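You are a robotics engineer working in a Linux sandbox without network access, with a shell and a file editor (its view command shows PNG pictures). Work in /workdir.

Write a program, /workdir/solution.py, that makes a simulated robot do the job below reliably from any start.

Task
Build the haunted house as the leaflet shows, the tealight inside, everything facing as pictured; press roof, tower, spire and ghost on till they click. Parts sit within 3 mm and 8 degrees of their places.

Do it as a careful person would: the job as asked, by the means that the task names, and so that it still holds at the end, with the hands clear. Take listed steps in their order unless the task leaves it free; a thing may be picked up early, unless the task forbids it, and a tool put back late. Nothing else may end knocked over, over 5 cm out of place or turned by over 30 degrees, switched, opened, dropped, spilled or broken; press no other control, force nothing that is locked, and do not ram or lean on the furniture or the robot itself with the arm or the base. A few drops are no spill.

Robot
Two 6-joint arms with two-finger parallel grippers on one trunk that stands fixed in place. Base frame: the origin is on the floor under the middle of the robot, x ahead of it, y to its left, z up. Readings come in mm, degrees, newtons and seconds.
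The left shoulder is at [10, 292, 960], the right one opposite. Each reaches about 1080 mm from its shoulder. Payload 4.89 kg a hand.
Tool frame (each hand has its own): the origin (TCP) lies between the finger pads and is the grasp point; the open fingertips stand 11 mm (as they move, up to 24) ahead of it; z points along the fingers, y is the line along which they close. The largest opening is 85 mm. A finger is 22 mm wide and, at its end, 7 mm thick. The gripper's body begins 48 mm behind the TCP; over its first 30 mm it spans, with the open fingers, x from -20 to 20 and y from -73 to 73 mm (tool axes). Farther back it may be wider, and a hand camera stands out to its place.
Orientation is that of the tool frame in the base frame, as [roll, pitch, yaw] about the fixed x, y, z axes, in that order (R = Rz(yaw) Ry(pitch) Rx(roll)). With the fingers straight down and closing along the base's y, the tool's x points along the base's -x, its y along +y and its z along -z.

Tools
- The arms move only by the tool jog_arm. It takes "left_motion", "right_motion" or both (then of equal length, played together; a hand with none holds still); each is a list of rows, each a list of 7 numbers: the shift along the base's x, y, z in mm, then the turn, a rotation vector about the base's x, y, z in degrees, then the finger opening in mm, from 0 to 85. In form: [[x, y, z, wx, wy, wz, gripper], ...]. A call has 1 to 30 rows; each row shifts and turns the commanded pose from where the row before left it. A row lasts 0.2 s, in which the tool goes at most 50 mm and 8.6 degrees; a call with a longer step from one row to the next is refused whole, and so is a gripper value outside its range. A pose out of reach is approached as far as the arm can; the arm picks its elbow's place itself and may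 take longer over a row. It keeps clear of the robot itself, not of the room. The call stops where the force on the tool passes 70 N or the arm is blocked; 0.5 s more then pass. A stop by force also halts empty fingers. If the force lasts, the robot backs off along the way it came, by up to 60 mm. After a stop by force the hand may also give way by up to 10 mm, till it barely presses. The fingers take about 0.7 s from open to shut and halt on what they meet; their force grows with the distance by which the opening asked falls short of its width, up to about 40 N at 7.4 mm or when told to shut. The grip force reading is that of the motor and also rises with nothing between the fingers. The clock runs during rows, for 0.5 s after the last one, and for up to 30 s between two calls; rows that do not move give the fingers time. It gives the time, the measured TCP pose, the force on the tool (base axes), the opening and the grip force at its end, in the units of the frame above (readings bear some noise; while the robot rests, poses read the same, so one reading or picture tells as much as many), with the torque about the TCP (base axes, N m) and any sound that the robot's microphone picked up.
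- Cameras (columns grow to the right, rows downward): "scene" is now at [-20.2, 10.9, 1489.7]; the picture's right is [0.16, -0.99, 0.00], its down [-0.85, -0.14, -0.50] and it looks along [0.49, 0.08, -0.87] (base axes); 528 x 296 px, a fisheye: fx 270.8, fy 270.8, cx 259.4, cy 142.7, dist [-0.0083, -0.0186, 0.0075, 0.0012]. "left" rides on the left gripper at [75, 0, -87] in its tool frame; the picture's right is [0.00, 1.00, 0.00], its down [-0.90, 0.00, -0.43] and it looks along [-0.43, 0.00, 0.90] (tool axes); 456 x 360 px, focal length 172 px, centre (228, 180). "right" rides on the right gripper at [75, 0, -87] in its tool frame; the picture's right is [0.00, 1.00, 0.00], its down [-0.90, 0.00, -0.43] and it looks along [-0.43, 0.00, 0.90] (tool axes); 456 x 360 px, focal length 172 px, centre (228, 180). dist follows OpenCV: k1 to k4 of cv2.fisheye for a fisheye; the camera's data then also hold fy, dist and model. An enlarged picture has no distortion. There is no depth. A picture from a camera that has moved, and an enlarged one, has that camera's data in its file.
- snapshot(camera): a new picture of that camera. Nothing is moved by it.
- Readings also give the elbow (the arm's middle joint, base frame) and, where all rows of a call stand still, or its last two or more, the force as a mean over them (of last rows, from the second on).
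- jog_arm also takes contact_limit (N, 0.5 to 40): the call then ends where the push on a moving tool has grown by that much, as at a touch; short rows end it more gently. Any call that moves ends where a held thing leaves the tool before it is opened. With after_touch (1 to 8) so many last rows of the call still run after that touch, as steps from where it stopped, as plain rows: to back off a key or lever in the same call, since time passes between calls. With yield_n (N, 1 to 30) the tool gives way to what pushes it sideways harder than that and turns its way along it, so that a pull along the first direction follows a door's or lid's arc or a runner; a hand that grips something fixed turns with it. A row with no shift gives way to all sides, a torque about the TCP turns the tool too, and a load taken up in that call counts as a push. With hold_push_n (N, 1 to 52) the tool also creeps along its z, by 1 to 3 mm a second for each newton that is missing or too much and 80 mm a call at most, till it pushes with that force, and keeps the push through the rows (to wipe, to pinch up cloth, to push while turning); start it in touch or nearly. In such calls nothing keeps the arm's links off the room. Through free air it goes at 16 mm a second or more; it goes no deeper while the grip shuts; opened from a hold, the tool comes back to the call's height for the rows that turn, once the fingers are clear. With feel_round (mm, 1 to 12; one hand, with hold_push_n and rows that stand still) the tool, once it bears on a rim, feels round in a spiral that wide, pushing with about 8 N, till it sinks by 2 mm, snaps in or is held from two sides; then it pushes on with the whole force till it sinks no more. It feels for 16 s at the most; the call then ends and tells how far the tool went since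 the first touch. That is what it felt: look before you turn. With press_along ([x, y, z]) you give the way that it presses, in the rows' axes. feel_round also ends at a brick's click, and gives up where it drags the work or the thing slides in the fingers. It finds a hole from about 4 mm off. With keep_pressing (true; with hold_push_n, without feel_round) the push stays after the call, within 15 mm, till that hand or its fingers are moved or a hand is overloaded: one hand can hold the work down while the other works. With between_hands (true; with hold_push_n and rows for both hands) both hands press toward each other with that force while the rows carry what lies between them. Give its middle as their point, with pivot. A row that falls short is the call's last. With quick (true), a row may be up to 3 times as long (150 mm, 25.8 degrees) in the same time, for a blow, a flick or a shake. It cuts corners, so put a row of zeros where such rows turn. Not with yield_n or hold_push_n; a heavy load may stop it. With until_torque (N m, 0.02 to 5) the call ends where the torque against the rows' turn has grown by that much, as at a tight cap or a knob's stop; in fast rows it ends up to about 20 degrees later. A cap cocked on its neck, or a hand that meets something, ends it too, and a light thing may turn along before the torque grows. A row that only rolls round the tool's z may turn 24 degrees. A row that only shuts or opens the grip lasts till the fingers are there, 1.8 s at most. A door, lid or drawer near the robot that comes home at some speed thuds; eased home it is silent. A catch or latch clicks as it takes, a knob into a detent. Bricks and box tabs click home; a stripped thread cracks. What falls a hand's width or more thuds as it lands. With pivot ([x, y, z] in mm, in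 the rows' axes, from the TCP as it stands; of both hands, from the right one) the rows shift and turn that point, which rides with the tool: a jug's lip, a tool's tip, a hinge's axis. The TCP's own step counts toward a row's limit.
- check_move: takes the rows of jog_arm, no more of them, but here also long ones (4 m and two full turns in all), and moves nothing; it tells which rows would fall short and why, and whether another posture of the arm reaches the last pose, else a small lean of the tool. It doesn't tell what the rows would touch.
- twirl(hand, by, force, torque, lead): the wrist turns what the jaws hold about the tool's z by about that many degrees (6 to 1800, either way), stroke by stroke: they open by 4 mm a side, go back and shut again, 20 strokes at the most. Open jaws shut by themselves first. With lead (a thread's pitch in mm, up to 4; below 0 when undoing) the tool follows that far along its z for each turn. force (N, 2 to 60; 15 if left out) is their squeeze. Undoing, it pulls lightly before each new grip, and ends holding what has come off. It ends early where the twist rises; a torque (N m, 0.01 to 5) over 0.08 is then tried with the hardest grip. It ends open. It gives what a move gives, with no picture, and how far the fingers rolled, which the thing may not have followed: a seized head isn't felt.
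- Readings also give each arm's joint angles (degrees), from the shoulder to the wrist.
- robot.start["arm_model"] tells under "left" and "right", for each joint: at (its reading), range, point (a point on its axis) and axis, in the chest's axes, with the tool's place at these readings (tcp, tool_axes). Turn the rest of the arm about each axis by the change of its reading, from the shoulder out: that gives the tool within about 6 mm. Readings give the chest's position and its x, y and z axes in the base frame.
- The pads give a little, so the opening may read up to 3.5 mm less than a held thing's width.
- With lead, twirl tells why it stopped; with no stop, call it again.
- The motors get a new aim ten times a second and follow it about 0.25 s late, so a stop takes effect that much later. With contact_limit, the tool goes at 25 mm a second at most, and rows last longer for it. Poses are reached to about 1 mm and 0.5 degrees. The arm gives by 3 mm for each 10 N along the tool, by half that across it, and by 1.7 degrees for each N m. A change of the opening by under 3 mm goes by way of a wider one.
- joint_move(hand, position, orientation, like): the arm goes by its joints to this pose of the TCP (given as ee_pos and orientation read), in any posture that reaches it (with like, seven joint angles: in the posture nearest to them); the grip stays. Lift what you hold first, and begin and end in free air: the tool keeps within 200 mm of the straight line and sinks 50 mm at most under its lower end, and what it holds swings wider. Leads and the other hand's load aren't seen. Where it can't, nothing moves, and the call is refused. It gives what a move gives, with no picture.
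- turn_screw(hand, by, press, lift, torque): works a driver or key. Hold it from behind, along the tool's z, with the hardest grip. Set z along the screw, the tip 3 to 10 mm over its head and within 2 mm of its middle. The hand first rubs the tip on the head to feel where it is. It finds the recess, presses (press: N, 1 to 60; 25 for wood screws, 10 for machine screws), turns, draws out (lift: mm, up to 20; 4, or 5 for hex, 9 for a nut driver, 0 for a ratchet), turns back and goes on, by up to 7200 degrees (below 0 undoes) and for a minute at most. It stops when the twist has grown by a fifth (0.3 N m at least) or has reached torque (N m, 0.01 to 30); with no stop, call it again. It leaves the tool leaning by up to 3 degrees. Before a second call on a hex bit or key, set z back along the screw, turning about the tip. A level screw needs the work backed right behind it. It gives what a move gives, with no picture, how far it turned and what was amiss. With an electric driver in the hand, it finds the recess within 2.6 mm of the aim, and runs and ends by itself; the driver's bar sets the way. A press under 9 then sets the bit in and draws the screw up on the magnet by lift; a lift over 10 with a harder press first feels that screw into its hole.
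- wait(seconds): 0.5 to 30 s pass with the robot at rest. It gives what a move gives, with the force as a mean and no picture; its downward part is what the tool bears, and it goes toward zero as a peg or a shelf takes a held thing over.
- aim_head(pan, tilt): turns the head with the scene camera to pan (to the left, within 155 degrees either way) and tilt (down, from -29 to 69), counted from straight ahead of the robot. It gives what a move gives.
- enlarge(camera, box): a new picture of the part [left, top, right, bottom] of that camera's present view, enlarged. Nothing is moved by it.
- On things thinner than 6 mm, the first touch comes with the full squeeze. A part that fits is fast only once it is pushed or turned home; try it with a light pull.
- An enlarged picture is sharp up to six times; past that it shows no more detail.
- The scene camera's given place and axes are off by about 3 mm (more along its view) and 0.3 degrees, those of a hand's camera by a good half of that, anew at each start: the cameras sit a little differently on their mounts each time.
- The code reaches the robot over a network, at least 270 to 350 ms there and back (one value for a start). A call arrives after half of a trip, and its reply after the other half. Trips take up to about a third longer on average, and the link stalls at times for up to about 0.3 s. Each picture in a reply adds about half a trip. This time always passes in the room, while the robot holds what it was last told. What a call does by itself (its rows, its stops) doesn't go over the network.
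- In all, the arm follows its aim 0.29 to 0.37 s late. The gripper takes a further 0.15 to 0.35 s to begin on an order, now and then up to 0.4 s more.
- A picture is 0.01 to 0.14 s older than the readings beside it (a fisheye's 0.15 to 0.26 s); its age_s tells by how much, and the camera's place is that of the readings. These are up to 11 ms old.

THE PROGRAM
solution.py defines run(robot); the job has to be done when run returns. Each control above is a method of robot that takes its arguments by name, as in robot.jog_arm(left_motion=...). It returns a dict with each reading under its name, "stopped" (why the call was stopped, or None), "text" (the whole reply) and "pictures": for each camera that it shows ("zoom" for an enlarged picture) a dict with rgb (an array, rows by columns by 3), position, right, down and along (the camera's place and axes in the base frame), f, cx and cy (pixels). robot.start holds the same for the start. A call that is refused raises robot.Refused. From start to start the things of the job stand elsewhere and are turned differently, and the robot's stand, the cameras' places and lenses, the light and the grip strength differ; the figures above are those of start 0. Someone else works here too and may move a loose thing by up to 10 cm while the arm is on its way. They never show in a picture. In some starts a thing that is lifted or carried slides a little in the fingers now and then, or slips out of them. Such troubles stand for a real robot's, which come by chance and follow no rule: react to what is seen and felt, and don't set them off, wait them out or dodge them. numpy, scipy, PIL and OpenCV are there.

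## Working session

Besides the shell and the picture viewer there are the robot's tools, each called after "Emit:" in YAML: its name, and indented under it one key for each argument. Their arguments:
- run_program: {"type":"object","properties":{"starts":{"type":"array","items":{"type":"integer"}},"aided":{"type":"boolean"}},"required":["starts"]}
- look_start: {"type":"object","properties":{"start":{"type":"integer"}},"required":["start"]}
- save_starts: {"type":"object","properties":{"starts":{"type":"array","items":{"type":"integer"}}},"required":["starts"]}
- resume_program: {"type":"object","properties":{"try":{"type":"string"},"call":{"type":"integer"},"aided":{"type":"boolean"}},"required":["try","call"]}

Start 0 reads:
t: 0.0
left_ee_pos: [645.0, 46.1, 1012.3]
left_orientation: [-180.0, 0.0, 180.0]
left_wrist_force: [0.0, -0.5, -0.2]
left_ft_torque: [0.01, -0.02, -0.02]
left_gripper_width: 85.1
left_finger_force: 0.0
left_joint angles: [21.5, 27.8, 0.0, 74.3, 102.1, 90.0, 21.5]
left_elbow: [242.1, 341.5, 1337.8]
right_ee_pos: [480.1, -411.2, 1037.3]
right_orientation: [-180.0, 0.0, -180.0]
right_wrist_force: [-0.1, 0.0, -0.1]
right_ft_torque: [-0.01, -0.03, -0.03]
right_gripper_width: 85.3
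right_finger_force: 0.0
right_joint angles: [-17.4, -11.0, 0.0, 115.5, 104.5, 90.0, -17.4]
right_elbow: [-14.9, -387.2, 1377.3]
chest position: [0.0, -0.1, 959.9]
chest axes: [[1.0, 0.0, 0.0], [0.0, 1.0, 0.0], [0.0, 0.0, 1.0]]
head pan, tilt: [9.4, 59.9]
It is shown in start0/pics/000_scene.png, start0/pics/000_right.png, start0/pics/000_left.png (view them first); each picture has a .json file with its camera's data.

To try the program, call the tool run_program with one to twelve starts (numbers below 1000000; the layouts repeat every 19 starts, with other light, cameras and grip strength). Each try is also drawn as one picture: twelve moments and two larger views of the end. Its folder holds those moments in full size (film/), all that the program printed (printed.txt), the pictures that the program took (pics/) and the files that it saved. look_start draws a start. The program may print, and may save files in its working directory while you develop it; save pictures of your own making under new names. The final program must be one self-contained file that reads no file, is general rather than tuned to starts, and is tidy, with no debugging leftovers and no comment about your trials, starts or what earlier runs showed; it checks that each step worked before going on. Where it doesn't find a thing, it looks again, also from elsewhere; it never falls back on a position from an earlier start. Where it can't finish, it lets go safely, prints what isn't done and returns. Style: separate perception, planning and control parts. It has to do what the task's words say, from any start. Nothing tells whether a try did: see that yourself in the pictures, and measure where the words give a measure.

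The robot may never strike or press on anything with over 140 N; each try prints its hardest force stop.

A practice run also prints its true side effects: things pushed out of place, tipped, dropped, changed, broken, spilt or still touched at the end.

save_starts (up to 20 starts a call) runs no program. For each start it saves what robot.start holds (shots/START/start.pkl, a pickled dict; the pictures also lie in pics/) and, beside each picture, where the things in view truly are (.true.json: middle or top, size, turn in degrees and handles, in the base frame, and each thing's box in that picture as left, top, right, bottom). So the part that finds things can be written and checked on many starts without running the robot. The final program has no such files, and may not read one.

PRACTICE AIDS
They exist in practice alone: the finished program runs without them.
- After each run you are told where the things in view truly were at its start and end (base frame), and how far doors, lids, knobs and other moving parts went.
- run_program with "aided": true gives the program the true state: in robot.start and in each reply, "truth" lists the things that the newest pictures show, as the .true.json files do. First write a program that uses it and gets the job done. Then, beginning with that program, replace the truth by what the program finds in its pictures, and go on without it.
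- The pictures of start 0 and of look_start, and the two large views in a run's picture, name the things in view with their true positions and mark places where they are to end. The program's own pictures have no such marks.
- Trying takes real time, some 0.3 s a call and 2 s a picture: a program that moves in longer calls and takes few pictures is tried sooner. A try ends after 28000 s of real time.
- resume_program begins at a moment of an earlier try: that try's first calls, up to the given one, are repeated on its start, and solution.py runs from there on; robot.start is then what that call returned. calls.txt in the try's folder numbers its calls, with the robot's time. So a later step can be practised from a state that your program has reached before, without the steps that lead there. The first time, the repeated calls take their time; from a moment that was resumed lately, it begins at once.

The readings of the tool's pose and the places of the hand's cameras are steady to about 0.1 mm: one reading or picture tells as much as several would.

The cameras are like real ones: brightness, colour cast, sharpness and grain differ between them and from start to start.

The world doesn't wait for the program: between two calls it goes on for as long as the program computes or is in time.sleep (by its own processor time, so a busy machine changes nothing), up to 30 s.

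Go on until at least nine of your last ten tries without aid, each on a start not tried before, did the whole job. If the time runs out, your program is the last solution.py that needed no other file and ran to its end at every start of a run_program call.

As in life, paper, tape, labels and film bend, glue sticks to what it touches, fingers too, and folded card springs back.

```bash
cd /workdir; ls -laR . | head -50; cat start0/pics/*.json; nproc; free -g; python3 -c "import cv2, scipy, numpy; print(cv2.__version__, scipy.__version__, numpy.__version__)"; python3 --version
```

```text
.:
total 16
drwxr-xr-x  4 agent agent 4096 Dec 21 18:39 .
drwxr-xr-x 22 root  root  4096 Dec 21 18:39 ..
drwxr-xr-x  2 agent agent 4096 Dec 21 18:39 pics
drwxr-xr-x  3 agent agent 4096 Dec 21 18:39 start0

./pics:
total 8
drwxr-xr-x 2 agent agent 4096 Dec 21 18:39 .
drwxr-xr-x 4 agent agent 4096 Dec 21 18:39 ..

./start0:
total 12
drwxr-xr-x 3 agent agent 4096 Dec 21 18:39 .
drwxr-xr-x 4 agent agent 4096 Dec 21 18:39 ..
drwxr-xr-x 2 agent agent 4096 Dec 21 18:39 pics

./start0/pics:
total 732
drwxr-xr-x 2 agent agent   4096 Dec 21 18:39 .
drwxr-xr-x 3 agent agent   4096 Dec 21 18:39 ..
-rw-r--r-- 1 agent agent    192 Jan  1  1970 000_left.json
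-rw-r--r-- 1 agent agent 255784 Jan  1  1970 000_left.png
-rw-r--r-- 1 agent agent    193 Jan  1  1970 000_right.json
-rw-r--r-- 1 agent agent 220532 Jan  1  1970 000_right.png
-rw-r--r-- 1 agent agent    272 Jan  1  1970 000_scene.json
-rw-r--r-- 1 agent agent 246383 Jan  1  1970 000_scene.png
{"position": [570.6, 45.3, 1099.6], "right": [0.0004, 1.0, 0.0005], "down": [0.9028, -0.0006, 0.4302], "along": [0.4302, 0.0003, -0.9028], "f": 172.0, "cx": 228.0, "cy": 180.0, "age_s": 0.041}{"position": [404.4, -411.6, 1124.5], "right": [0.0005, 1.0, 0.0008], "down": [0.9028, -0.0008, 0.4301], "along": [0.4301, 0.0005, -0.9028], "f": 172.0, "cx": 228.0, "cy": 180.0, "age_s": 0.05}{"position": [-20.2, 10.9, 1489.7], "right": [0.1633, -0.9866, 0.0], "down": [-0.8535, -0.1412, -0.5016], "along": [0.4949, 0.0819, -0.8651], "f": 270.8, "cx": 259.4, "cy": 142.7, "fy": 270.8, "dist": [-0.0083, -0.0186, 0.0075, 0.0012], "model": "fisheye", "age_s": 0.259}2
               total        used        free      shared  buff/cache   available
Mem:               3           0           3           0           0           3
Swap:              0           0           0
4.12.0 1.16.1 2.3.5
Python 3.13.15
```

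View /workdir/start0/pics/000_scene.png

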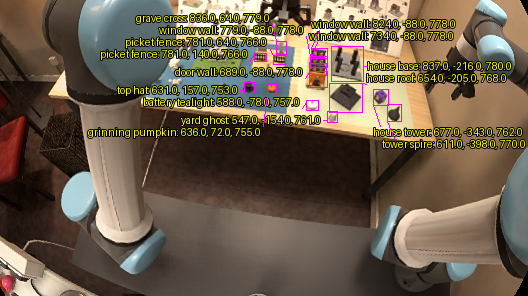

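View /workdir/start0/pics/000_left.png

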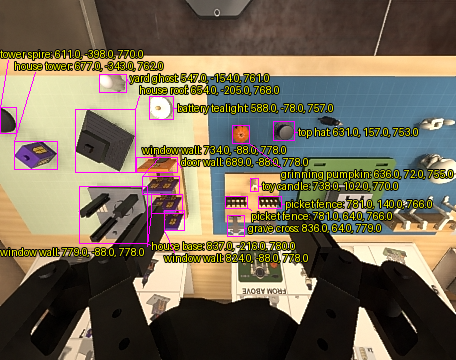

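View /workdir/start0/pics/000_right.png

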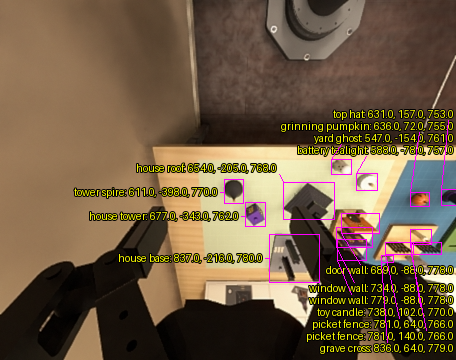

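Emit:
save_starts:
  starts: [0,1,2,3,4,5,6,7,8,9,10,11,12,13,14,15,16,17,18]

```text
shots/0: start.pkl, pics/000_scene.true.json, pics/000_right.true.json, pics/000_left.true.json
shots/1: start.pkl, pics/000_scene.true.json, pics/000_right.true.json, pics/000_left.true.json
shots/2: start.pkl, pics/000_scene.true.json, pics/000_right.true.json, pics/000_left.true.json
shots/3: start.pkl, pics/000_scene.true.json, pics/000_right.true.json, pics/000_left.true.json
shots/4: start.pkl, pics/000_scene.true.json, pics/000_right.true.json, pics/000_left.true.json
shots/5: start.pkl, pics/000_scene.true.json, pics/000_right.true.json, pics/000_left.true.json
shots/6: start.pkl, pics/000_scene.true.json, pics/000_right.true.json, pics/000_left.true.json
shots/7: start.pkl, pics/000_scene.true.json, pics/000_right.true.json, pics/000_left.true.json
shots/8: start.pkl, pics/000_scene.true.json, pics/000_right.true.json, pics/000_left.true.json
shots/9: start.pkl, pics/000_scene.true.json, pics/000_right.true.json, pics/000_left.true.json
shots/10: start.pkl, pics/000_scene.true.json, pics/000_right.true.json, pics/000_left.true.json
shots/11: start.pkl, pics/000_scene.true.json, pics/000_right.true.json, pics/000_left.true.json
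shots/12: start.pkl, pics/000_scene.true.json, pics/000_right.true.json, pics/000_left.true.json
shots/13: start.pkl, pics/000_scene.true.json, pics/000_right.true.json, pics/000_left.true.json
shots/14: start.pkl, pics/000_scene.true.json, pics/000_right.true.json, pics/000_left.true.json
shots/15: start.pkl, pics/000_scene.true.json, pics/000_right.true.json, pics/000_left.true.json
shots/16: start.pkl, pics/000_scene.true.json, pics/000_right.true.json, pics/000_left.true.json
shots/17: start.pkl, pics/000_scene.true.json, pics/000_right.true.json, pics/000_left.true.json
shots/18: start.pkl, pics/000_scene.true.json, pics/000_right.true.json, pics/000_left.true.json
```

Emit:
look_start:
  start: 1

```text
t: 0.0
left_ee_pos: [558.9, 40.1, 1046.9]
left_orientation: [180.0, 0.0, -180.0]
left_wrist_force: [-0.3, -0.4, 0.0]
left_ft_torque: [-0.01, -0.02, 0.0]
left_gripper_width: 85.0
left_finger_force: 0.1
left_joint angles: [24.9, 17.5, 0.0, 83.7, 101.2, 90.0, 24.9]
left_elbow: [172.6, 362.5, 1365.0]
right_ee_pos: [528.7, -426.9, 1011.1]
right_orientation: [179.9, -0.1, -180.0]
right_wrist_force: [-0.5, -0.4, -0.2]
right_ft_torque: [0.01, -0.03, 0.03]
right_gripper_width: 85.3
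right_finger_force: 0.1
right_joint angles: [-17.5, -2.7, 0.0, 112.2, 109.5, 89.9, -17.5]
right_elbow: [41.1, -406.5, 1383.5]
chest position: [-0.2, -0.0, 960.0]
chest axes: [[1.0, -0.0002, 0.0], [0.0002, 1.0, 0.0], [0.0, 0.0, 1.0]]
head pan, tilt: [-22.2, 46.9]
pictures: runs/002_start1/pics/000_scene.png, runs/002_start1/pics/000_right.png, runs/002_start1/pics/000_left.png
```

```bash
cd /workdir; python3 -c "
import json
for c in ['scene','left','right']:
    d=json.load(open(f'shots/0/pics/000_{c}.true.json'))
    print(c)
    if isinstance(d,list):
        for t in d: print(t)
    else: print(d)
import pickle
s=pickle.load(open('shots/0/start.pkl','rb'))
for k,v in s.items():
    if k!='pictures': print(k, v)
"; ls shots/0/pics
```

```text
scene
{'time_s': 0.0, 'things': [{'name': 'house base', 'centre': [837.0, -216.0, 780.0], 'size': [156.0, 124.0, 80.0], 'yaw': -1.0, 'tilt': 0, 'foot_top_z': [740.0, 820.0], 'box': [331, 46, 363, 81]}, {'name': 'door wall', 'centre': [689.0, -88.0, 778.0], 'size': [56.0, 8.0, 70.0], 'yaw': -90.0, 'tilt': 0, 'foot_top_z': [743.0, 813.0], 'box': [309, 71, 327, 87]}, {'name': 'window wall', 'centre': [734.0, -88.0, 778.0], 'size': [56.0, 5.0, 70.0], 'yaw': -90.0, 'tilt': 0, 'foot_top_z': [743.0, 813.0], 'box': [309, 63, 326, 75]}, {'name': 'window wall', 'centre': [779.0, -88.0, 778.0], 'size': [56.0, 5.0, 70.0], 'yaw': -90.0, 'tilt': 0, 'foot_top_z': [743.0, 813.0], 'box': [310, 56, 327, 67]}, {'name': 'window wall', 'centre': [824.0, -88.0, 778.0], 'size': [56.0, 5.0, 70.0], 'yaw': -90.0, 'tilt': 0, 'foot_top_z': [743.0, 813.0], 'box': [311, 48, 327, 58]}, {'name': 'battery tealight', 'centre': [588.0, -78.0, 757.0], 'size': [38.0, 38.0, 34.0], 'yaw': 43.0, 'tilt': 0, 'foot_top_z': [740.0, 774.0], 'box': [306, 100, 318, 110]}, {'name':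 'house roof', 'centre': [654.0, -205.0, 768.0], 'size': [92.0, 92.0, 57.0], 'yaw': 57.0, 'tilt': 0, 'foot_top_z': [740.0, 797.0], 'box': [329, 83, 362, 112]}, {'name': 'house tower', 'centre': [677.0, -343.0, 762.0], 'size': [34.0, 34.0, 45.0], 'yaw': -53.0, 'tilt': 0, 'foot_top_z': [740.0, 785.0], 'box': [373, 89, 388, 105]}, {'name': 'tower spire', 'centre': [611.0, -398.0, 770.0], 'size': [48.0, 48.0, 60.0], 'yaw': 178.0, 'tilt': 0, 'foot_top_z': [740.0, 800.0], 'box': [387, 104, 401, 121]}, {'name': 'yard ghost', 'centre': [547.0, -154.0, 761.0], 'size': [29.0, 29.0, 41.0], 'yaw': -19.0, 'tilt': 0, 'foot_top_z': [740.0, 781.0], 'box': [327, 111, 337, 122]}, {'name': 'grinning pumpkin', 'centre': [636.0, 72.0, 755.0], 'size': [34.0, 34.0, 29.0], 'yaw': -76.0, 'tilt': 0, 'foot_top_z': [740.0, 769.0], 'box': [267, 84, 276, 93]}, {'name': 'toy candle', 'centre': [738.0, 102.0, 770.0], 'size': [12.0, 12.0, 54.0], 'yaw': -90.0, 'tilt': 0, 'foot_top_z': [743.0, 797.0]}, {'name': 'top hat', 'centre': [631.0, 157.0, 753.0], 'size': [38.0, 38.0, 27.0], 'yaw': -90.0, 'tilt': 0, 'foot_top_z': [740.0, 767.0], 'box': [244, 82, 254, 93]}, {'name': 'picket fence', 'centre': [781.0, 64.0, 766.0], 'size': [48.0, 6.0, 46.0], 'yaw': -90.0, 'tilt': 0, 'foot_top_z': [743.0, 789.0], 'box': [273, 55, 285, 64]}, {'name': 'picket fence', 'centre': [781.0, 140.0, 766.0], 'size': [48.0, 6.0, 46.0], 'yaw': -90.0, 'tilt': 0, 'foot_top_z': [743.0, 789.0], 'box': [254, 53, 266, 61]}, {'name': 'grave cross', 'centre': [836.0, 64.0, 779.0], 'size': [38.0, 8.0, 72.0], 'yaw': -90.0, 'tilt': 0, 'foot_top_z': [743.0, 815.0], 'box': [276, 41, 286, 54]}]}
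left
{'time_s': 0.0, 'things': [{'name': 'house base', 'centre': [837.0, -216.0, 780.0], 'size': [156.0, 124.0, 80.0], 'yaw': -1.0, 'tilt': 0, 'foot_top_z': [740.0, 820.0], 'box': [79, 186, 147, 243]}, {'name': 'door wall', 'centre': [689.0, -88.0, 778.0], 'size': [56.0, 8.0, 70.0], 'yaw': -90.0, 'tilt': 0, 'foot_top_z': [743.0, 813.0], 'box': [136, 157, 177, 172]}, {'name': 'window wall', 'centre': [734.0, -88.0, 778.0], 'size': [56.0, 5.0, 70.0], 'yaw': -90.0, 'tilt': 0, 'foot_top_z': [743.0, 813.0], 'box': [142, 176, 179, 194]}, {'name': 'window wall', 'centre': [779.0, -88.0, 778.0], 'size': [56.0, 5.0, 70.0], 'yaw': -90.0, 'tilt': 0, 'foot_top_z': [743.0, 813.0], 'box': [151, 194, 182, 213]}, {'name': 'window wall', 'centre': [824.0, -88.0, 778.0], 'size': [56.0, 5.0, 70.0], 'yaw': -90.0, 'tilt': 0, 'foot_top_z': [743.0, 813.0], 'box': [164, 210, 184, 230]}, {'name': 'battery tealight', 'centre': [588.0, -78.0, 757.0], 'size': [38.0, 38.0, 34.0], 'yaw': 43.0, 'tilt': 0, 'foot_top_z': [740.0, 774.0], 'box': [149, 96, 173, 119]}, {'name': 'house roof', 'centre': [654.0, -205.0, 768.0], 'size': [92.0, 92.0, 57.0], 'yaw': 57.0, 'tilt': 0, 'foot_top_z': [740.0, 797.0], 'box': [75, 109, 135, 172]}, {'name': 'house tower', 'centre': [677.0, -343.0, 762.0], 'size': [34.0, 34.0, 45.0], 'yaw': -53.0, 'tilt': 0, 'foot_top_z': [740.0, 785.0], 'box': [14, 141, 57, 169]}, {'name': 'tower spire', 'centre': [611.0, -398.0, 770.0], 'size': [48.0, 48.0, 60.0], 'yaw': 178.0, 'tilt': 0, 'foot_top_z': [740.0, 800.0], 'box': [0, 107, 16, 133]}, {'name': 'yard ghost', 'centre': [547.0, -154.0, 761.0], 'size': [29.0, 29.0, 41.0], 'yaw': -19.0, 'tilt': 0, 'foot_top_z': [740.0, 781.0], 'box': [99, 74, 126, 92]}, {'name': 'grinning pumpkin', 'centre': [636.0, 72.0, 755.0], 'size': [34.0, 34.0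, 29.0], 'yaw': -76.0, 'tilt': 0, 'foot_top_z': [740.0, 769.0], 'box': [232, 125, 249, 143]}, {'name': 'toy candle', 'centre': [738.0, 102.0, 770.0], 'size': [12.0, 12.0, 54.0], 'yaw': -90.0, 'tilt': 0, 'foot_top_z': [743.0, 797.0], 'box': [250, 178, 258, 191]}, {'name': 'top hat', 'centre': [631.0, 157.0, 753.0], 'size': [38.0, 38.0, 27.0], 'yaw': -90.0, 'tilt': 0, 'foot_top_z': [740.0, 767.0], 'box': [273, 121, 294, 140]}, {'name': 'picket fence', 'centre': [781.0, 64.0, 766.0], 'size': [48.0, 6.0, 46.0], 'yaw': -90.0, 'tilt': 0, 'foot_top_z': [743.0, 789.0], 'box': [225, 196, 247, 208]}, {'name': 'picket fence', 'centre': [781.0, 140.0, 766.0], 'size': [48.0, 6.0, 46.0], 'yaw': -90.0, 'tilt': 0, 'foot_top_z': [743.0, 789.0], 'box': [258, 196, 281, 208]}, {'name': 'grave cross', 'centre': [836.0, 64.0, 779.0], 'size': [38.0, 8.0, 72.0], 'yaw': -90.0, 'tilt': 0, 'foot_top_z': [743.0, 815.0], 'box': [227, 215, 244, 236]}]}
right
{'time_s': 0.0, 'things': [{'name': 'house base', 'centre': [837.0, -216.0, 780.0], 'size': [156.0, 124.0, 80.0], 'yaw': -1.0, 'tilt': 0, 'foot_top_z': [740.0, 820.0], 'box': [269, 234, 319, 282]}, {'name': 'door wall', 'centre': [689.0, -88.0, 778.0], 'size': [56.0, 8.0, 70.0], 'yaw': -90.0, 'tilt': 0, 'foot_top_z': [743.0, 813.0], 'box': [341, 213, 379, 233]}, {'name': 'window wall', 'centre': [734.0, -88.0, 778.0], 'size': [56.0, 5.0, 70.0], 'yaw': -90.0, 'tilt': 0, 'foot_top_z': [743.0, 813.0], 'box': [336, 227, 372, 247]}, {'name': 'window wall', 'centre': [779.0, -88.0, 778.0], 'size': [56.0, 5.0, 70.0], 'yaw': -90.0, 'tilt': 0, 'foot_top_z': [743.0, 813.0], 'box': [337, 239, 366, 260]}, {'name': 'window wall', 'centre': [824.0, -88.0, 778.0], 'size': [56.0, 5.0, 70.0], 'yaw': -90.0, 'tilt': 0, 'foot_top_z': [743.0, 813.0]}, {'name': 'battery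 tealight', 'centre': [588.0, -78.0, 757.0], 'size': [38.0, 38.0, 34.0], 'yaw': 43.0, 'tilt': 0, 'foot_top_z': [740.0, 774.0], 'box': [356, 173, 377, 190]}, {'name': 'house roof', 'centre': [654.0, -205.0, 768.0], 'size': [92.0, 92.0, 57.0], 'yaw': 57.0, 'tilt': 0, 'foot_top_z': [740.0, 797.0], 'box': [283, 182, 334, 219]}, {'name': 'house tower', 'centre': [677.0, -343.0, 762.0], 'size': [34.0, 34.0, 45.0], 'yaw': -53.0, 'tilt': 0, 'foot_top_z': [740.0, 785.0], 'box': [245, 202, 265, 226]}, {'name': 'tower spire', 'centre': [611.0, -398.0, 770.0], 'size': [48.0, 48.0, 60.0], 'yaw': 178.0, 'tilt': 0, 'foot_top_z': [740.0, 800.0], 'box': [224, 179, 243, 203]}, {'name': 'yard ghost', 'centre': [547.0, -154.0, 761.0], 'size': [29.0, 29.0, 41.0], 'yaw': -19.0, 'tilt': 0, 'foot_top_z': [740.0, 781.0], 'box': [331, 159, 351, 174]}, {'name': 'grinning pumpkin', 'centre': [636.0, 72.0, 755.0], 'size': [34.0, 34.0, 29.0], 'yaw': -76.0, 'tilt': 0, 'foot_top_z': [740.0, 769.0], 'box': [410, 192, 429, 206]}, {'name': 'toy candle', 'centre': [738.0, 102.0, 770.0], 'size': [12.0, 12.0, 54.0], 'yaw': -90.0, 'tilt': 0, 'foot_top_z': [743.0, 797.0], 'box': [410, 229, 431, 244]}, {'name': 'top hat', 'centre': [631.0, 157.0, 753.0], 'size': [38.0, 38.0, 27.0], 'yaw': -90.0, 'tilt': 0, 'foot_top_z': [740.0, 767.0], 'box': [441, 189, 456, 205]}, {'name': 'picket fence', 'centre': [781.0, 64.0, 766.0], 'size': [48.0, 6.0, 46.0], 'yaw': -90.0, 'tilt': 0, 'foot_top_z': [743.0, 789.0], 'box': [385, 242, 413, 254]}, {'name': 'picket fence', 'centre': [781.0, 140.0, 766.0], 'size': [48.0, 6.0, 46.0], 'yaw': -90.0, 'tilt': 0, 'foot_top_z': [743.0, 789.0], 'box': [411, 242, 441, 254]}, {'name': 'grave cross', 'centre': [836.0, 64.0, 779.0], 'size': [38.0, 8.0, 72.0], 'yaw': -90.0, 'tilt': 0, 'foot_top_z':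 [743.0, 815.0], 'box': [381, 255, 393, 262]}]}
stopped None
text t: 0.0
left_ee_pos: [645.0, 46.1, 1012.3]
left_orientation: [-180.0, 0.0, 180.0]
left_wrist_force: [0.0, -0.5, -0.2]
left_ft_torque: [0.01, -0.02, -0.02]
left_gripper_width: 85.1
left_finger_force: 0.0
left_joint angles: [21.5, 27.8, 0.0, 74.3, 102.1, 90.0, 21.5]
left_elbow: [242.1, 341.5, 1337.8]
right_ee_pos: [480.1, -411.2, 1037.3]
right_orientation: [-180.0, 0.0, -180.0]
right_wrist_force: [-0.1, 0.0, -0.1]
right_ft_torque: [-0.01, -0.03, -0.03]
right_gripper_width: 85.3
right_finger_force: 0.0
right_joint angles: [-17.4, -11.0, 0.0, 115.5, 104.5, 90.0, -17.4]
right_elbow: [-14.9, -387.2, 1377.3]
chest position: [0.0, -0.1, 959.9]
chest axes: [[1.0, 0.0, 0.0], [0.0, 1.0, 0.0], [0.0, 0.0, 1.0]]
head pan, tilt: [9.4, 59.9]
t 0.0
left_ee_pos [645.0, 46.1, 1012.3]
left_orientation [-180.0, 0.0, 180.0]
left_wrist_force [0.0, -0.5, -0.2]
left_ft_torque [0.01, -0.02, -0.02]
left_gripper_width 85.1
left_finger_force 0.0
left_joint angles [21.5, 27.8, 0.0, 74.3, 102.1, 90.0, 21.5]
left_elbow [242.1, 341.5, 1337.8]
right_ee_pos [480.1, -411.2, 1037.3]
right_orientation [-180.0, 0.0, -180.0]
right_wrist_force [-0.1, 0.0, -0.1]
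right_ft_torque [-0.01, -0.03, -0.03]
right_gripper_width 85.3
right_finger_force 0.0
right_joint angles [-17.4, -11.0, 0.0, 115.5, 104.5, 90.0, -17.4]
right_elbow [-14.9, -387.2, 1377.3]
chest position [0.0, -0.1, 959.9]
chest axes [[1.0, 0.0, 0.0], [0.0, 1.0, 0.0], [0.0, 0.0, 1.0]]
head pan, tilt [9.4, 59.9]
arm_model {'left': {'at': [21.46, 27.77, 0.0, 74.29, 102.08, 89.99, 21.45], 'range': [[-170.0, 170.0], [-95.0, 112.0], [0.0, 0.0], [2.0, 164.0], [-66.0, 273.0], [-170.0, 170.0], [-175.0, 175.0]], 'point': [[60.0, 420.0, 0.0], [9.5, 291.6, 0.0], [9.5, 291.6, 0.0], [241.8, 341.0, 376.0], [598.5, 200.8, 294.1], [552.1, 82.6, 294.1], [645.2, 46.0, 194.2]], 'axis': [[0.0, 0.0, -1.0], [0.3658, 0.9307, 0.0], [0.0, 0.0, 0.0], [0.3658, 0.9307, 0.0], [-0.3658, -0.9307, 0.0], [0.9307, -0.3658, 0.0003], [-0.0002, 0.0003, 1.0]], 'slides': [False, False, False, False, False, False, False], 'tcp': [645.2, 45.9, 52.1], 'tool_axes': [[-1.0, 0.0, -0.0002], [0.0, 1.0, -0.0003], [0.0002, -0.0003, -1.0]]}, 'right': {'at': [-17.39, -11.04, 0.0, 115.49, 104.45, 90.0, -17.39], 'range': [[-170.0, 170.0], [-95.0, 112.0], [0.0, 0.0], [2.0, 164.0], [-66.0, 273.0], [-170.0, 170.0], [-175.0, 175.0]], 'point': [[60.0, -420.0, 0.0], [101.2, -288.3, 0.0], [101.2, -288.3, 0.0], [-15.5, -389.0, 417.1], [346.7, -502.4, 319.3], [384.7, -381.2, 319.3], [480.1, -411.1, 219.3]], 'axis': [[0.0, 0.0, 1.0], [0.2988, 0.9543, 0.0], [0.0, 0.0, 0.0], [0.2988, 0.9543, 0.0], [-0.2988, -0.9543, 0.0], [-0.9543, 0.2988, 0.0], [0.0, 0.0, -1.0]], 'slides': [False, False, False, False, False, False, False], 'tcp': [480.1, -411.1, 77.3], 'tool_axes': [[-1.0, 0.0, 0.0], [0.0, 1.0, 0.0], [0.0, 0.0, -1.0]]}}
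000_left.json
000_left.png
000_left.true.json
000_right.json
000_right.png
000_right.true.json
000_scene.json
000_scene.png
000_scene.true.json
```

View /workdir/runs/002_start1/pics/000_scene.png

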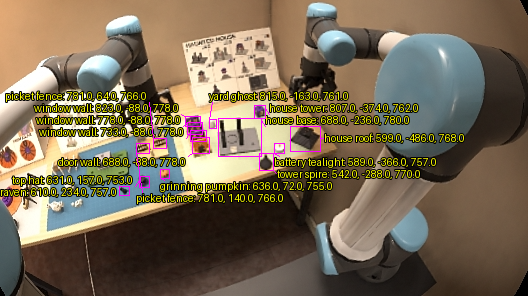

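```bash
cd /workdir; python3 -c "
import json,pickle
for s in range(19):
    th={}
    for c in ['scene','left','right']:
        d=json.load(open(f'shots/{s}/pics/000_{c}.true.json'))
        for t in d['things']:
            th[(t['name'],tuple(t['centre']))]=t
    st=pickle.load(open(f'shots/{s}/start.pkl','rb'))
    print('START',s,st['left_ee_pos'],st['right_ee_pos'],st['head pan, tilt'],st['chest position'],st['chest axes'][0])
    print('   ','; '.join(f\"{k[0]} {[int(v) for v in k[1]]} {int(t['yaw'])}\" for k,t in sorted(th.items()) if any(w in k[0] for w in ['house','wall','tea','spire','ghost'])))
"
python3 -c "
from PIL import Image
W=Image.new('RGB',(528*3,296*4))
for s in range(12):
    W.paste(Image.open(f'shots/{s}/pics/000_scene.png'),((s%3)*528,(s//3)*296))
W.save('pics/m.png')
"
```

```text
START 0 [645.0, 46.1, 1012.3] [480.1, -411.2, 1037.3] [9.4, 59.9] [0.0, -0.1, 959.9] [1.0, 0.0, 0.0]
    battery tealight [588, -78, 757] 43; door wall [689, -88, 778] -90; house base [837, -216, 780] -1; house roof [654, -205, 768] 57; house tower [677, -343, 762] -53; tower spire [611, -398, 770] 178; window wall [734, -88, 778] -90; window wall [779, -88, 778] -90; window wall [824, -88, 778] -90; yard ghost [547, -154, 761] -19
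START 1 [558.9, 40.1, 1046.9] [528.7, -426.9, 1011.1] [-22.2, 46.9] [-0.2, -0.0, 960.0] [1.0, -0.0002, 0.0]
    battery tealight [589, -366, 757] 7; door wall [688, -88, 778] -90; house base [688, -236, 780] -102; house roof [599, -486, 768] 34; house tower [807, -374, 762] 96; tower spire [542, -288, 770] -62; window wall [733, -88, 778] -90; window wall [778, -88, 778] -90; window wall [823, -88, 778] -90; yard ghost [815, -163, 761] -174
START 2 [560.3, 20.8, 1051.8] [562.7, -408.6, 1041.2] [-20.3, 44.4] [-0.1, 0.1, 959.7] [1.0, 0.0, 0.0]
    battery tealight [952, -186, 757] 146; door wall [739, -138, 778] -90; house base [770, -286, 780] -4; house roof [755, -513, 768] 20; house tower [956, -387, 762] -54; tower spire [621, -138, 770] -177; window wall [784, -138, 778] -90; window wall [829, -138, 778] -90; window wall [874, -138, 778] -90; yard ghost [912, -576, 761] 109
START 3 [560.2, -19.3, 1080.3] [355.1, -434.0, 1013.5] [-27.7, 51.3] [0.1, 0.0, 960.0] [1.0, 0.0, 0.0]
    battery tealight [536, 3, 757] 10; door wall [539, -88, 778] -90; house base [561, -253, 780] 61; house roof [684, -426, 768] 83; house tower [464, -42, 762] 96; tower spire [541, -430, 770] 133; window wall [584, -88, 778] -90; window wall [629, -88, 778] -90; window wall [674, -88, 778] -90; yard ghost [729, -148, 761] -53
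START 4 [556.7, -63.0, 1068.1] [515.3, -564.7, 1089.4] [-19.7, 43.8] [-0.0, -0.0, 960.0] [1.0, -0.0002, 0.0]
    battery tealight [610, -175, 757] 158; door wall [688, -188, 778] -90; house base [735, -320, 780] 92; house roof [776, -534, 768] 0; house tower [592, -493, 762] 70; tower spire [643, -597, 770] -119; window wall [733, -188, 778] -90; window wall [778, -188, 778] -90; window wall [823, -188, 778] -90; yard ghost [931, -334, 761] 0
START 5 [644.9, 51.2, 1009.7] [615.5, -418.0, 995.1] [-22.0, 55.6] [0.1, 0.1, 960.0] [1.0, -0.0002, 0.0]
    battery tealight [542, -43, 757] 109; door wall [638, -88, 778] -90; house base [788, -233, 780] -163; house roof [604, -244, 768] -149; house tower [610, -391, 762] 100; tower spire [729, -389, 770] -93; window wall [683, -88, 778] -90; window wall [728, -88, 778] -90; window wall [773, -88, 778] -90; yard ghost [684, -497, 761] 4
START 6 [436.6, 500.8, 1018.7] [400.7, -392.1, 1075.2] [-21.3, 46.0] [0.0, 0.0, 960.0] [1.0, 0.0, 0.0]
    battery tealight [880, -7, 757] 169; door wall [739, -88, 778] -90; house base [765, -259, 780] -144; house roof [869, -436, 768] -151; house tower [911, -214, 762] -119; tower spire [629, -415, 770] -124; window wall [784, -88, 778] -90; window wall [829, -88, 778] -90; window wall [874, -88, 778] -90; yard ghost [599, -332, 761] 136
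START 7 [559.3, 34.9, 1047.6] [495.9, -420.3, 1089.9] [-42.4, 36.8] [0.1, -0.2, 960.1] [1.0, 0.0, 0.0]
    battery tealight [795, -408, 757] 92; door wall [739, -88, 778] -90; house base [740, -269, 780] -84; house roof [894, -309, 768] -74; house tower [655, -102, 762] 156; tower spire [656, -490, 770] 126; window wall [784, -88, 778] -90; window wall [829, -88, 778] -90; window wall [874, -88, 778] -90; yard ghost [823, -524, 761] 40
START 8 [468.0, -76.5, 1048.2] [351.2, -522.8, 1034.1] [-28.5, 49.3] [-0.0, -0.0, 960.0] [1.0, 0.0, 0.0]
    battery tealight [439, -584, 757] 16; door wall [539, -188, 778] -90; house base [634, -399, 780] 178; house roof [592, -562, 768] 45; house tower [487, -349, 762] 85; tower spire [435, -210, 770] -144; window wall [584, -188, 778] -90; window wall [629, -188, 778] -90; window wall [674, -188, 778] -90; yard ghost [399, -334, 761] -130
START 9 [558.2, -49.1, 1038.9] [437.1, -443.3, 1036.6] [-20.9, 45.4] [-0.0, -0.1, 959.9] [1.0, -0.0002, 0.0]
    battery tealight [636, -525, 757] 75; door wall [688, -138, 778] -90; house base [702, -298, 780] -107; house roof [845, -540, 768] -158; house tower [567, -230, 762] -156; tower spire [641, -446, 770] -75; window wall [733, -138, 778] -90; window wall [778, -138, 778] -90; window wall [823, -138, 778] -90; yard ghost [863, -360, 761] 100
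START 10 [559.5, 33.2, 1091.6] [472.0, -421.9, 1095.2] [-22.9, 46.7] [0.0, 0.0, 959.9] [1.0, 0.0, 0.0]
    battery tealight [606, -92, 757] -116; door wall [689, -88, 778] -90; house base [743, -243, 780] 91; house roof [745, -436, 768] 84; house tower [584, -480, 762] 124; tower spire [609, -274, 770] -160; window wall [734, -88, 778] -90; window wall [779, -88, 778] -90; window wall [824, -88, 778] -90; yard ghost [851, -171, 761] -37
START 11 [558.6, 46.3, 1092.9] [434.9, -353.8, 1081.0] [-20.0, 47.9] [-0.1, 0.2, 960.0] [1.0, 0.0, 0.0]
    battery tealight [837, -196, 757] 37; door wall [639, -88, 778] -90; house base [696, -256, 780] -91; house roof [645, -410, 768] -176; house tower [819, -374, 762] 44; tower spire [530, -339, 770] -94; window wall [684, -88, 778] -90; window wall [729, -88, 778] -90; window wall [774, -88, 778] -90; yard ghost [564, -35, 761] 125
START 12 [559.9, 23.9, 1035.2] [540.3, -426.2, 1062.4] [-35.2, 50.3] [-0.1, 0.1, 959.8] [1.0, 0.0, 0.0]
    battery tealight [747, -437, 757] 69; door wall [689, -138, 778] -90; house base [683, -296, 780] 100; house roof [883, -232, 768] 91; house tower [676, -510, 762] 118; tower spire [844, -375, 770] 120; window wall [734, -138, 778] -90; window wall [779, -138, 778] -90; window wall [824, -138, 778] -90; yard ghost [686, -580, 761] -105
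START 13 [557.2, 59.2, 1043.5] [408.2, -384.4, 1062.2] [-21.9, 45.4] [0.1, -0.1, 960.0] [1.0, 0.0, 0.0]
    battery tealight [614, -244, 757] 126; door wall [739, -88, 778] -90; house base [853, -283, 780] -5; house roof [794, -460, 768] 179; house tower [881, -406, 762] -5; tower spire [705, -211, 770] -124; window wall [784, -88, 778] -90; window wall [829, -88, 778] -90; window wall [874, -88, 778] -90; yard ghost [786, -173, 761] 76
START 14 [560.0, -23.4, 1023.4] [402.4, -390.3, 1039.6] [-22.4, 48.5] [-0.0, -0.0, 960.1] [1.0, 0.0, 0.0]
    battery tealight [487, -166, 757] 73; door wall [639, -88, 778] -90; house base [671, -274, 780] 143; house roof [795, -462, 768] 68; house tower [590, -425, 762] 18; tower spire [515, -457, 770] 94; window wall [684, -88, 778] -90; window wall [729, -88, 778] -90; window wall [774, -88, 778] -90; yard ghost [527, -321, 761] -106
START 15 [631.1, 63.8, 989.9] [416.7, -374.9, 1080.7] [-19.6, 48.2] [-0.1, 0.1, 960.0] [1.0, 0.0, 0.0]
    battery tealight [738, -7, 757] 64; door wall [639, -88, 778] -90; house base [687, -264, 780] 70; house roof [773, -443, 768] -174; house tower [560, -539, 762] 28; tower spire [522, -132, 770] 33; window wall [684, -88, 778] -90; window wall [729, -88, 778] -90; window wall [774, -88, 778] -90; yard ghost [810, -273, 761] 117
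START 16 [554.3, -81.6, 1026.5] [440.2, -525.1, 1042.5] [-51.4, 29.4] [0.1, 0.0, 960.0] [1.0, -0.0002, 0.0]
    battery tealight [608, -276, 757] -177; door wall [538, -188, 778] -90; house base [704, -425, 780] -83; house roof [563, -567, 768] -82; house tower [493, -367, 762] -101; tower spire [414, -607, 770] -31; window wall [583, -188, 778] -90; window wall [628, -188, 778] -90; window wall [673, -188, 778] -90; yard ghost [512, -427, 761] 162
START 17 [620.8, 89.6, 1026.0] [458.6, -322.2, 1052.5] [-20.7, 46.3] [0.0, 0.1, 960.0] [1.0, 0.0, 0.0]
    battery tealight [626, -134, 757] -172; door wall [689, -88, 778] -90; house base [819, -276, 780] 21; house roof [747, -457, 768] -80; house tower [654, -405, 762] -45; tower spire [621, -239, 770] 25; window wall [734, -88, 778] -90; window wall [779, -88, 778] -90; window wall [824, -88, 778] -90; yard ghost [574, -398, 761] 1
START 18 [559.8, 22.7, 1041.4] [421.1, -370.0, 1067.6] [-15.4, 60.0] [0.0, 0.0, 960.0] [1.0, 0.0, 0.0]
    battery tealight [580, -218, 757] 145; door wall [439, -88, 778] -90; house base [437, -247, 780] -75; house roof [522, -494, 768] 145; house tower [299, -322, 762] 109; tower spire [396, -7, 770] -34; window wall [484, -88, 778] -90; window wall [529, -88, 778] -90; window wall [574, -88, 778] -90; yard ghost [363, -392, 761] 146
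```

View /workdir/pics/m.png

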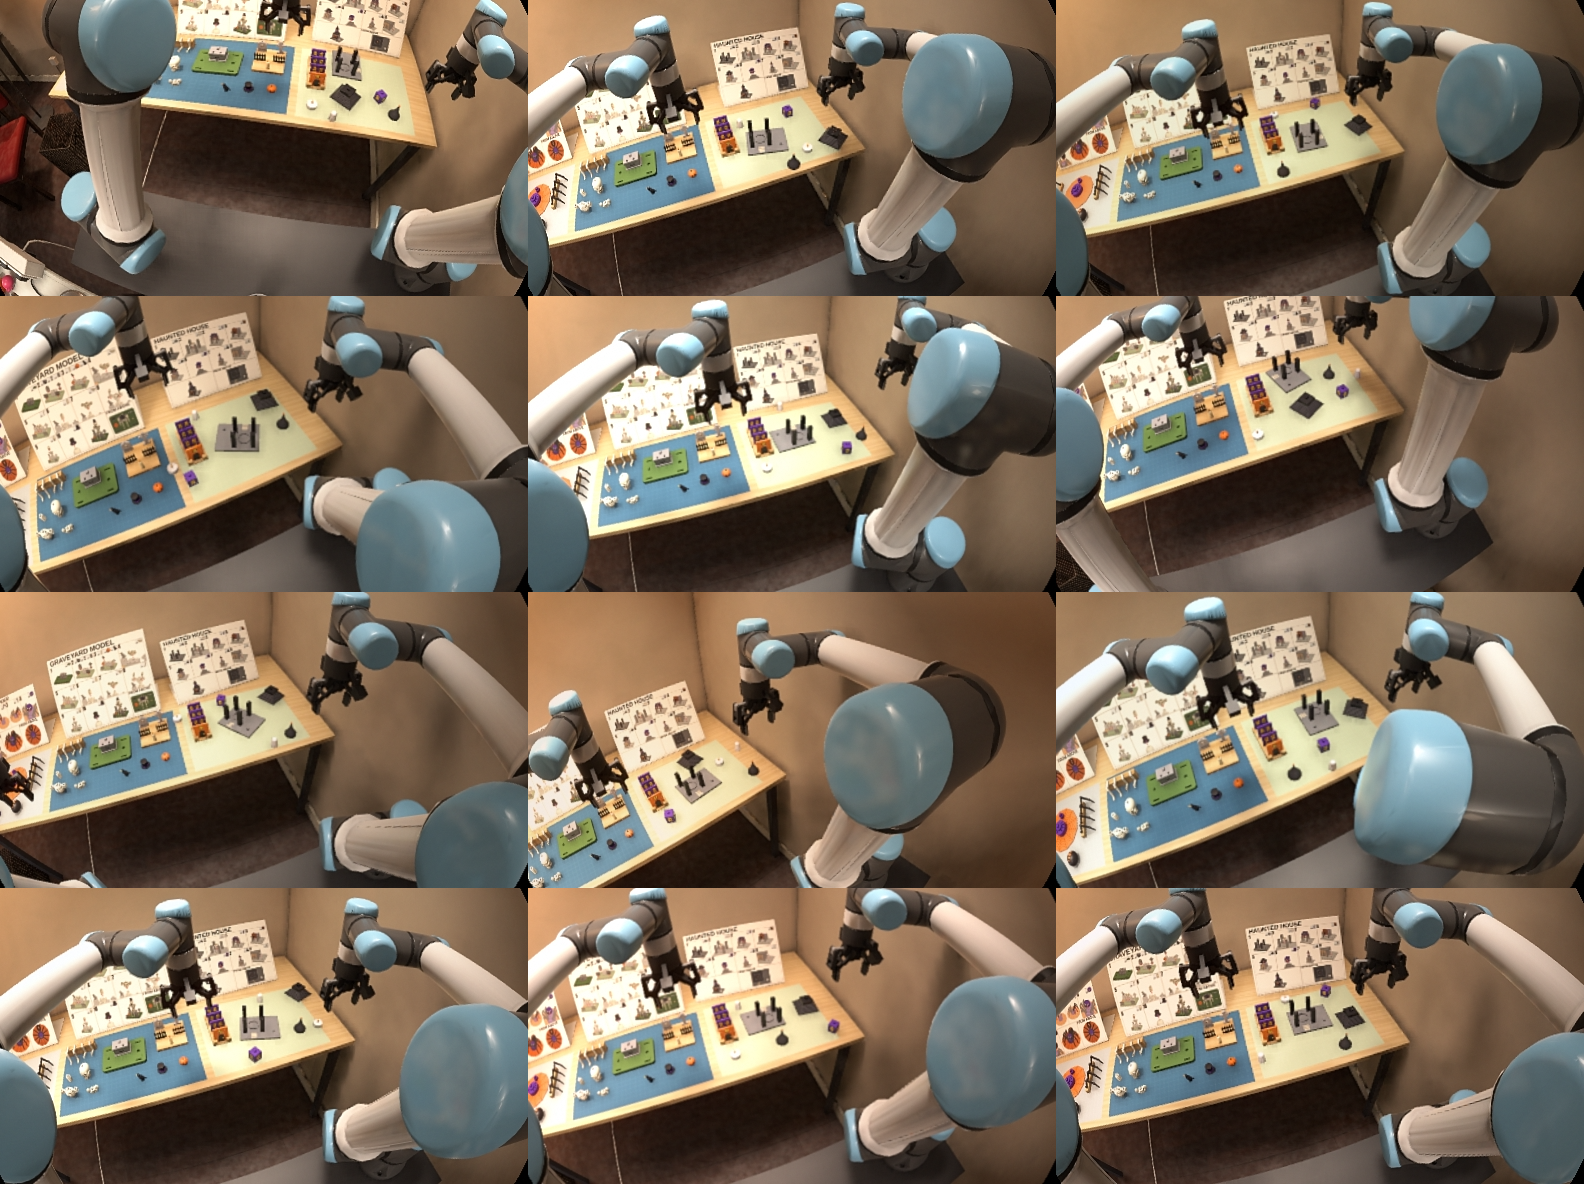

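```bash
cd /workdir; cat > solution.py <<'EOF'
import numpy as np, time
from scipy.spatial.transform import Rotation as Rot

def pose(r, h):
    return np.array(r[h+'_ee_pos']), Rot.from_euler('xyz', r[h+'_orientation'], degrees=True)

def move(robot, r, h, p, R, g=85):
    p0,R0 = pose(r,h)
    d = np.array(p)-p0; w = (R*R0.inv()).as_rotvec(degrees=True)
    n = int(max(1,np.ceil(np.linalg.norm(d)/45), np.ceil(np.linalg.norm(w)/8)))
    rows=[list(d/n)+list(w/n)+[g]]*n
    for i in range(0,n,30):
        r = robot.jog_arm(**{h+'_motion':rows[i:i+30]})
    print(r['text'])
    return r

def run(robot):
    r = robot.start
    z = robot.enlarge(camera='scene', box=[178,22,284,110])
    print(z['text']); print({k:v for k,v in z['pictures']['zoom'].items() if k!='rgb'}, z['pictures']['zoom']['rgb'].shape)
    z = robot.enlarge(camera='scene', box=[180,100,268,170])
    z = robot.enlarge(camera='scene', box=[245,100,333,170])
    D = Rot.from_euler('xyz',[180,0,180],degrees=True)
    R = Rot.from_euler('y',-45,degrees=True)*D
    r = move(robot,r,'right',[800,-330,960],R)
    print(r.keys(), r['pictures'].keys())
    z = robot.snapshot(camera='right')
    print(z['text'])
    for box in ([100,40,356,240],[120,50,228,140],[228,50,336,140],[120,130,228,220],[228,130,336,220]):
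        z = robot.enlarge(camera='right', box=box)
        print({k:v for k,v in z['pictures']['zoom'].items() if k!='rgb'}, z['pictures']['zoom']['rgb'].shape)
EOF
```

```text
(no output)
```

Emit:
run_program:
  starts: [1]
  aided: true

```text
start 1: the program ran to its end; ended at 7 s after 10 calls; force stops 0; side effects: none; picture: runs/003_start1/film.png
truly, at the start (base frame, mm): house base middle [688.0, -236.0, 780.0], turned -102.0 degrees; door wall middle [688.0, -88.0, 778.0], turned -90.0 degrees; window wall middle [733.0, -88.0, 778.0], turned -90.0 degrees; window wall middle [778.0, -88.0, 778.0], turned -90.0 degrees; window wall middle [823.0, -88.0, 778.0], turned -90.0 degrees; battery tealight middle [589.0, -366.0, 757.0], turned 7.0 degrees; house roof middle [599.0, -486.0, 768.0], turned 34.0 degrees; house tower middle [807.0, -374.0, 762.0], turned 96.0 degrees; tower spire middle [542.0, -288.0, 770.0], turned -62.0 degrees; yard ghost middle [815.0, -163.0, 761.0], turned -174.0 degrees; grinning pumpkin middle [636.0, 72.0, 755.0], turned -76.0 degrees; top hat middle [631.0, 157.0, 753.0], turned -90.0 degrees; toy candle middle [738.0, 102.0, 770.0], turned -90.0 degrees; raven middle [610.0, 234.0, 757.0], turned -102.0 degrees; picket fence middle [781.0, 64.0, 766.0], turned -90.0 degrees; picket fence middle [781.0, 140.0, 766.0], turned -90.0 degrees
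truly, at the end (base frame, mm): house base middle [688.0, -236.0, 780.0], turned -102.0 degrees; door wall middle [688.0, -88.0, 778.0], turned -90.0 degrees; window wall middle [733.0, -88.0, 778.0], turned -90.0 degrees; window wall middle [778.0, -88.0, 778.0], turned -90.0 degrees; window wall middle [823.0, -88.0, 778.0], turned -90.0 degrees; battery tealight middle [589.0, -366.0, 757.0], turned 7.0 degrees; house roof middle [599.0, -486.0, 768.0], turned 34.0 degrees; house tower middle [807.0, -374.0, 762.0], turned 96.0 degrees; tower spire middle [542.0, -288.0, 770.0], turned -62.0 degrees; yard ghost middle [815.0, -163.0, 761.0], turned -174.0 degrees; leaflet middle [1054.0, -341.0, 873.0], turned -91.0 degrees; grinning pumpkin middle [636.0, 72.0, 755.0], turned -76.0 degrees; top hat middle [631.0, 157.0, 753.0], turned -90.0 degrees; toy candle middle [738.0, 102.0, 770.0], turned -90.0 degrees; raven middle [610.0, 234.0, 757.0], turned -102.0 degrees; picket fence middle [781.0, 64.0, 766.0], turned -90.0 degrees

left_ee_pos: [559.0, 40.3, 1047.0]
left_orientation: [180.0, 0.0, -180.0]
left_wrist_force: [-0.1, 0.7, -0.4]
left_ft_torque: [0.0, 0.0, 0.0]
left_gripper_width: 85.0
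left_finger_force: 0.1
left_joint angles: [24.9, 17.5, 0.0, 83.7, 101.2, 90.0, 24.9]
left_elbow: [172.6, 362.5, 1365.0]
right_ee_pos: [799.0, -331.6, 961.1]
right_orientation: [-180.0, 45.0, 179.8]
right_wrist_force: [-1.1, -0.2, 0.3]
right_ft_torque: [0.0, 0.01, 0.0]
right_gripper_width: 85.3
right_finger_force: 0.0
right_joint angles: [-4.6, 28.8, 0.0, 104.9, 178.6, 86.9, -3.1]
right_elbow: [265.2, -431.4, 1332.6]
right joints allow a turn about the tool's z of: [170.0, -170.0]
chest position: [-0.2, -0.0, 960.0]
chest axes: [[1.0, 0.0001, 0.0], [-0.0001, 1.0, 0.0], [0.0, 0.0, 1.0]]
head pan, tilt: [-22.2, 46.9]
dict_keys(['stopped', 'text', 't', 'left_ee_pos', 'left_orientation', 'left_wrist_force', 'left_ft_torque', 'left_gripper_width', 'left_finger_force', 'left_joint angles', 'left_elbow', 'right_ee_pos', 'right_orientation', 'right_wrist_force', 'right_ft_torque', 'right_gripper_width', 'right_finger_force', 'right_joint angles', 'right_elbow', "right joints allow a turn about the tool's z of", 'chest position', 'chest axes', 'head pan, tilt', 'truth', 'pictures']) dict_keys([])
taken
{'position': array([ 684. , -331.9,  969.4]), 'right': array([0.0042, 1.    , 0.0027]), 'down': array([ 0.3319, -0.0039,  0.9434]), 'along': array([ 0.9433, -0.003 , -0.3319]), 'f': 306.4, 'cx': 228.0, 'cy': 251.2, 'age_s': 0.034} (360, 456, 3)
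{'position': array([ 684. , -331.9,  969.5]), 'right': array([0.0042, 1.    , 0.0027]), 'down': array([ 0.3319, -0.0039,  0.9433]), 'along': array([ 0.9433, -0.003 , -0.3319]), 'f': 688.0, 'cx': 444.0, 'cy': 520.0, 'age_s': 0.05} (360, 456, 3)
{'position': array([ 684. , -331.9,  969.5]), 'right': array([0.0041, 1.    , 0.0027]), 'down': array([ 0.3319, -0.0039,  0.9434]), 'along': array([ 0.9433, -0.003 , -0.3319]), 'f': 688.0, 'cx': 12.0, 'cy': 520.0, 'age_s': 0.036} (360, 456, 3)
{'position': array([ 684. , -331.9,  969.5]), 'right': array([0.0041, 1.    , 0.0027]), 'down': array([ 0.3319, -0.0039,  0.9433]), 'along': array([ 0.9433, -0.003 , -0.3319]), 'f': 688.0, 'cx': 444.0, 'cy': 200.0, 'age_s': 0.055} (360, 456, 3)
{'position': array([ 684. , -331.9,  969.5]), 'right': array([0.0041, 1.    , 0.0027]), 'down': array([ 0.3319, -0.0039,  0.9433]), 'along': array([ 0.9433, -0.003 , -0.3319]), 'f': 688.0, 'cx': 12.0, 'cy': 200.0, 'age_s': 0.038} (360, 456, 3)
```

```bash
cd /workdir; ls -R runs/003_start1; cat runs/003_start1/printed.txt | head -20; cat runs/003_start1/calls.txt
```

```text
runs/003_start1:
calls.txt
film
film.png
pics
printed.txt
solution.py

runs/003_start1/film:
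00_0s.png
01_0s.png
02_0s.png
03_5s.png
04_5s.png
05_5s.png
06_5s.png
07_5s.png
08_5s.png
09_7s.png
10_7s.png
11_7s.png

runs/003_start1/pics:
000_left.json
000_left.png
000_right.json
000_right.png
000_scene.json
000_scene.png
001_zoom.json
001_zoom.png
002_zoom.json
002_zoom.png
003_zoom.json
003_zoom.png
005_right.json
005_right.png
006_zoom.json
006_zoom.png
007_zoom.json
007_zoom.png
009_zoom.json
009_zoom.png
010_zoom.json
010_zoom.png
011_zoom.json
011_zoom.png
4.51 times; it has an f, cx and cy of its own
{'position': array([ -12.2,  -30.2, 1506.3]), 'right': array([-0.378 , -0.9258,  0.    ]), 'down': array([-0.6763,  0.2761, -0.683 ]), 'along': array([ 0.6323, -0.2582, -0.7305]), 'f': 1220.0, 'cx': 408.3, 'cy': 641.1, 'age_s': 0.16} (528, 528, 3)
t: 3.9
left_ee_pos: [559.0, 40.3, 1047.0]
left_orientation: [180.0, 0.0, -180.0]
left_wrist_force: [-0.1, 0.7, -0.4]
left_ft_torque: [0.0, 0.0, 0.0]
left_gripper_width: 85.0
left_finger_force: 0.1
left_joint angles: [24.9, 17.5, 0.0, 83.7, 101.2, 90.0, 24.9]
left_elbow: [172.6, 362.5, 1365.0]
right_ee_pos: [799.0, -331.6, 961.1]
right_orientation: [-180.0, 45.0, 179.8]
right_wrist_force: [-1.1, -0.2, 0.3]
right_ft_torque: [0.0, 0.01, 0.0]
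right_gripper_width: 85.3
right_finger_force: 0.0
right_joint angles: [-4.6, 28.8, 0.0, 104.9, 178.6, 86.9, -3.1]
right_elbow: [265.2, -431.4, 1332.6]
right joints allow a turn about the tool's z of: [170.0, -170.0]
1 0.2 s enlarge
2 0.7 s enlarge
3 1.1 s enlarge
4 3.9 s jog_arm
5 4.2 s snapshot
6 4.7 s enlarge
7 5.1 s enlarge
8 5.5 s enlarge
9 6.0 s enlarge
10 6.4 s enlarge
```

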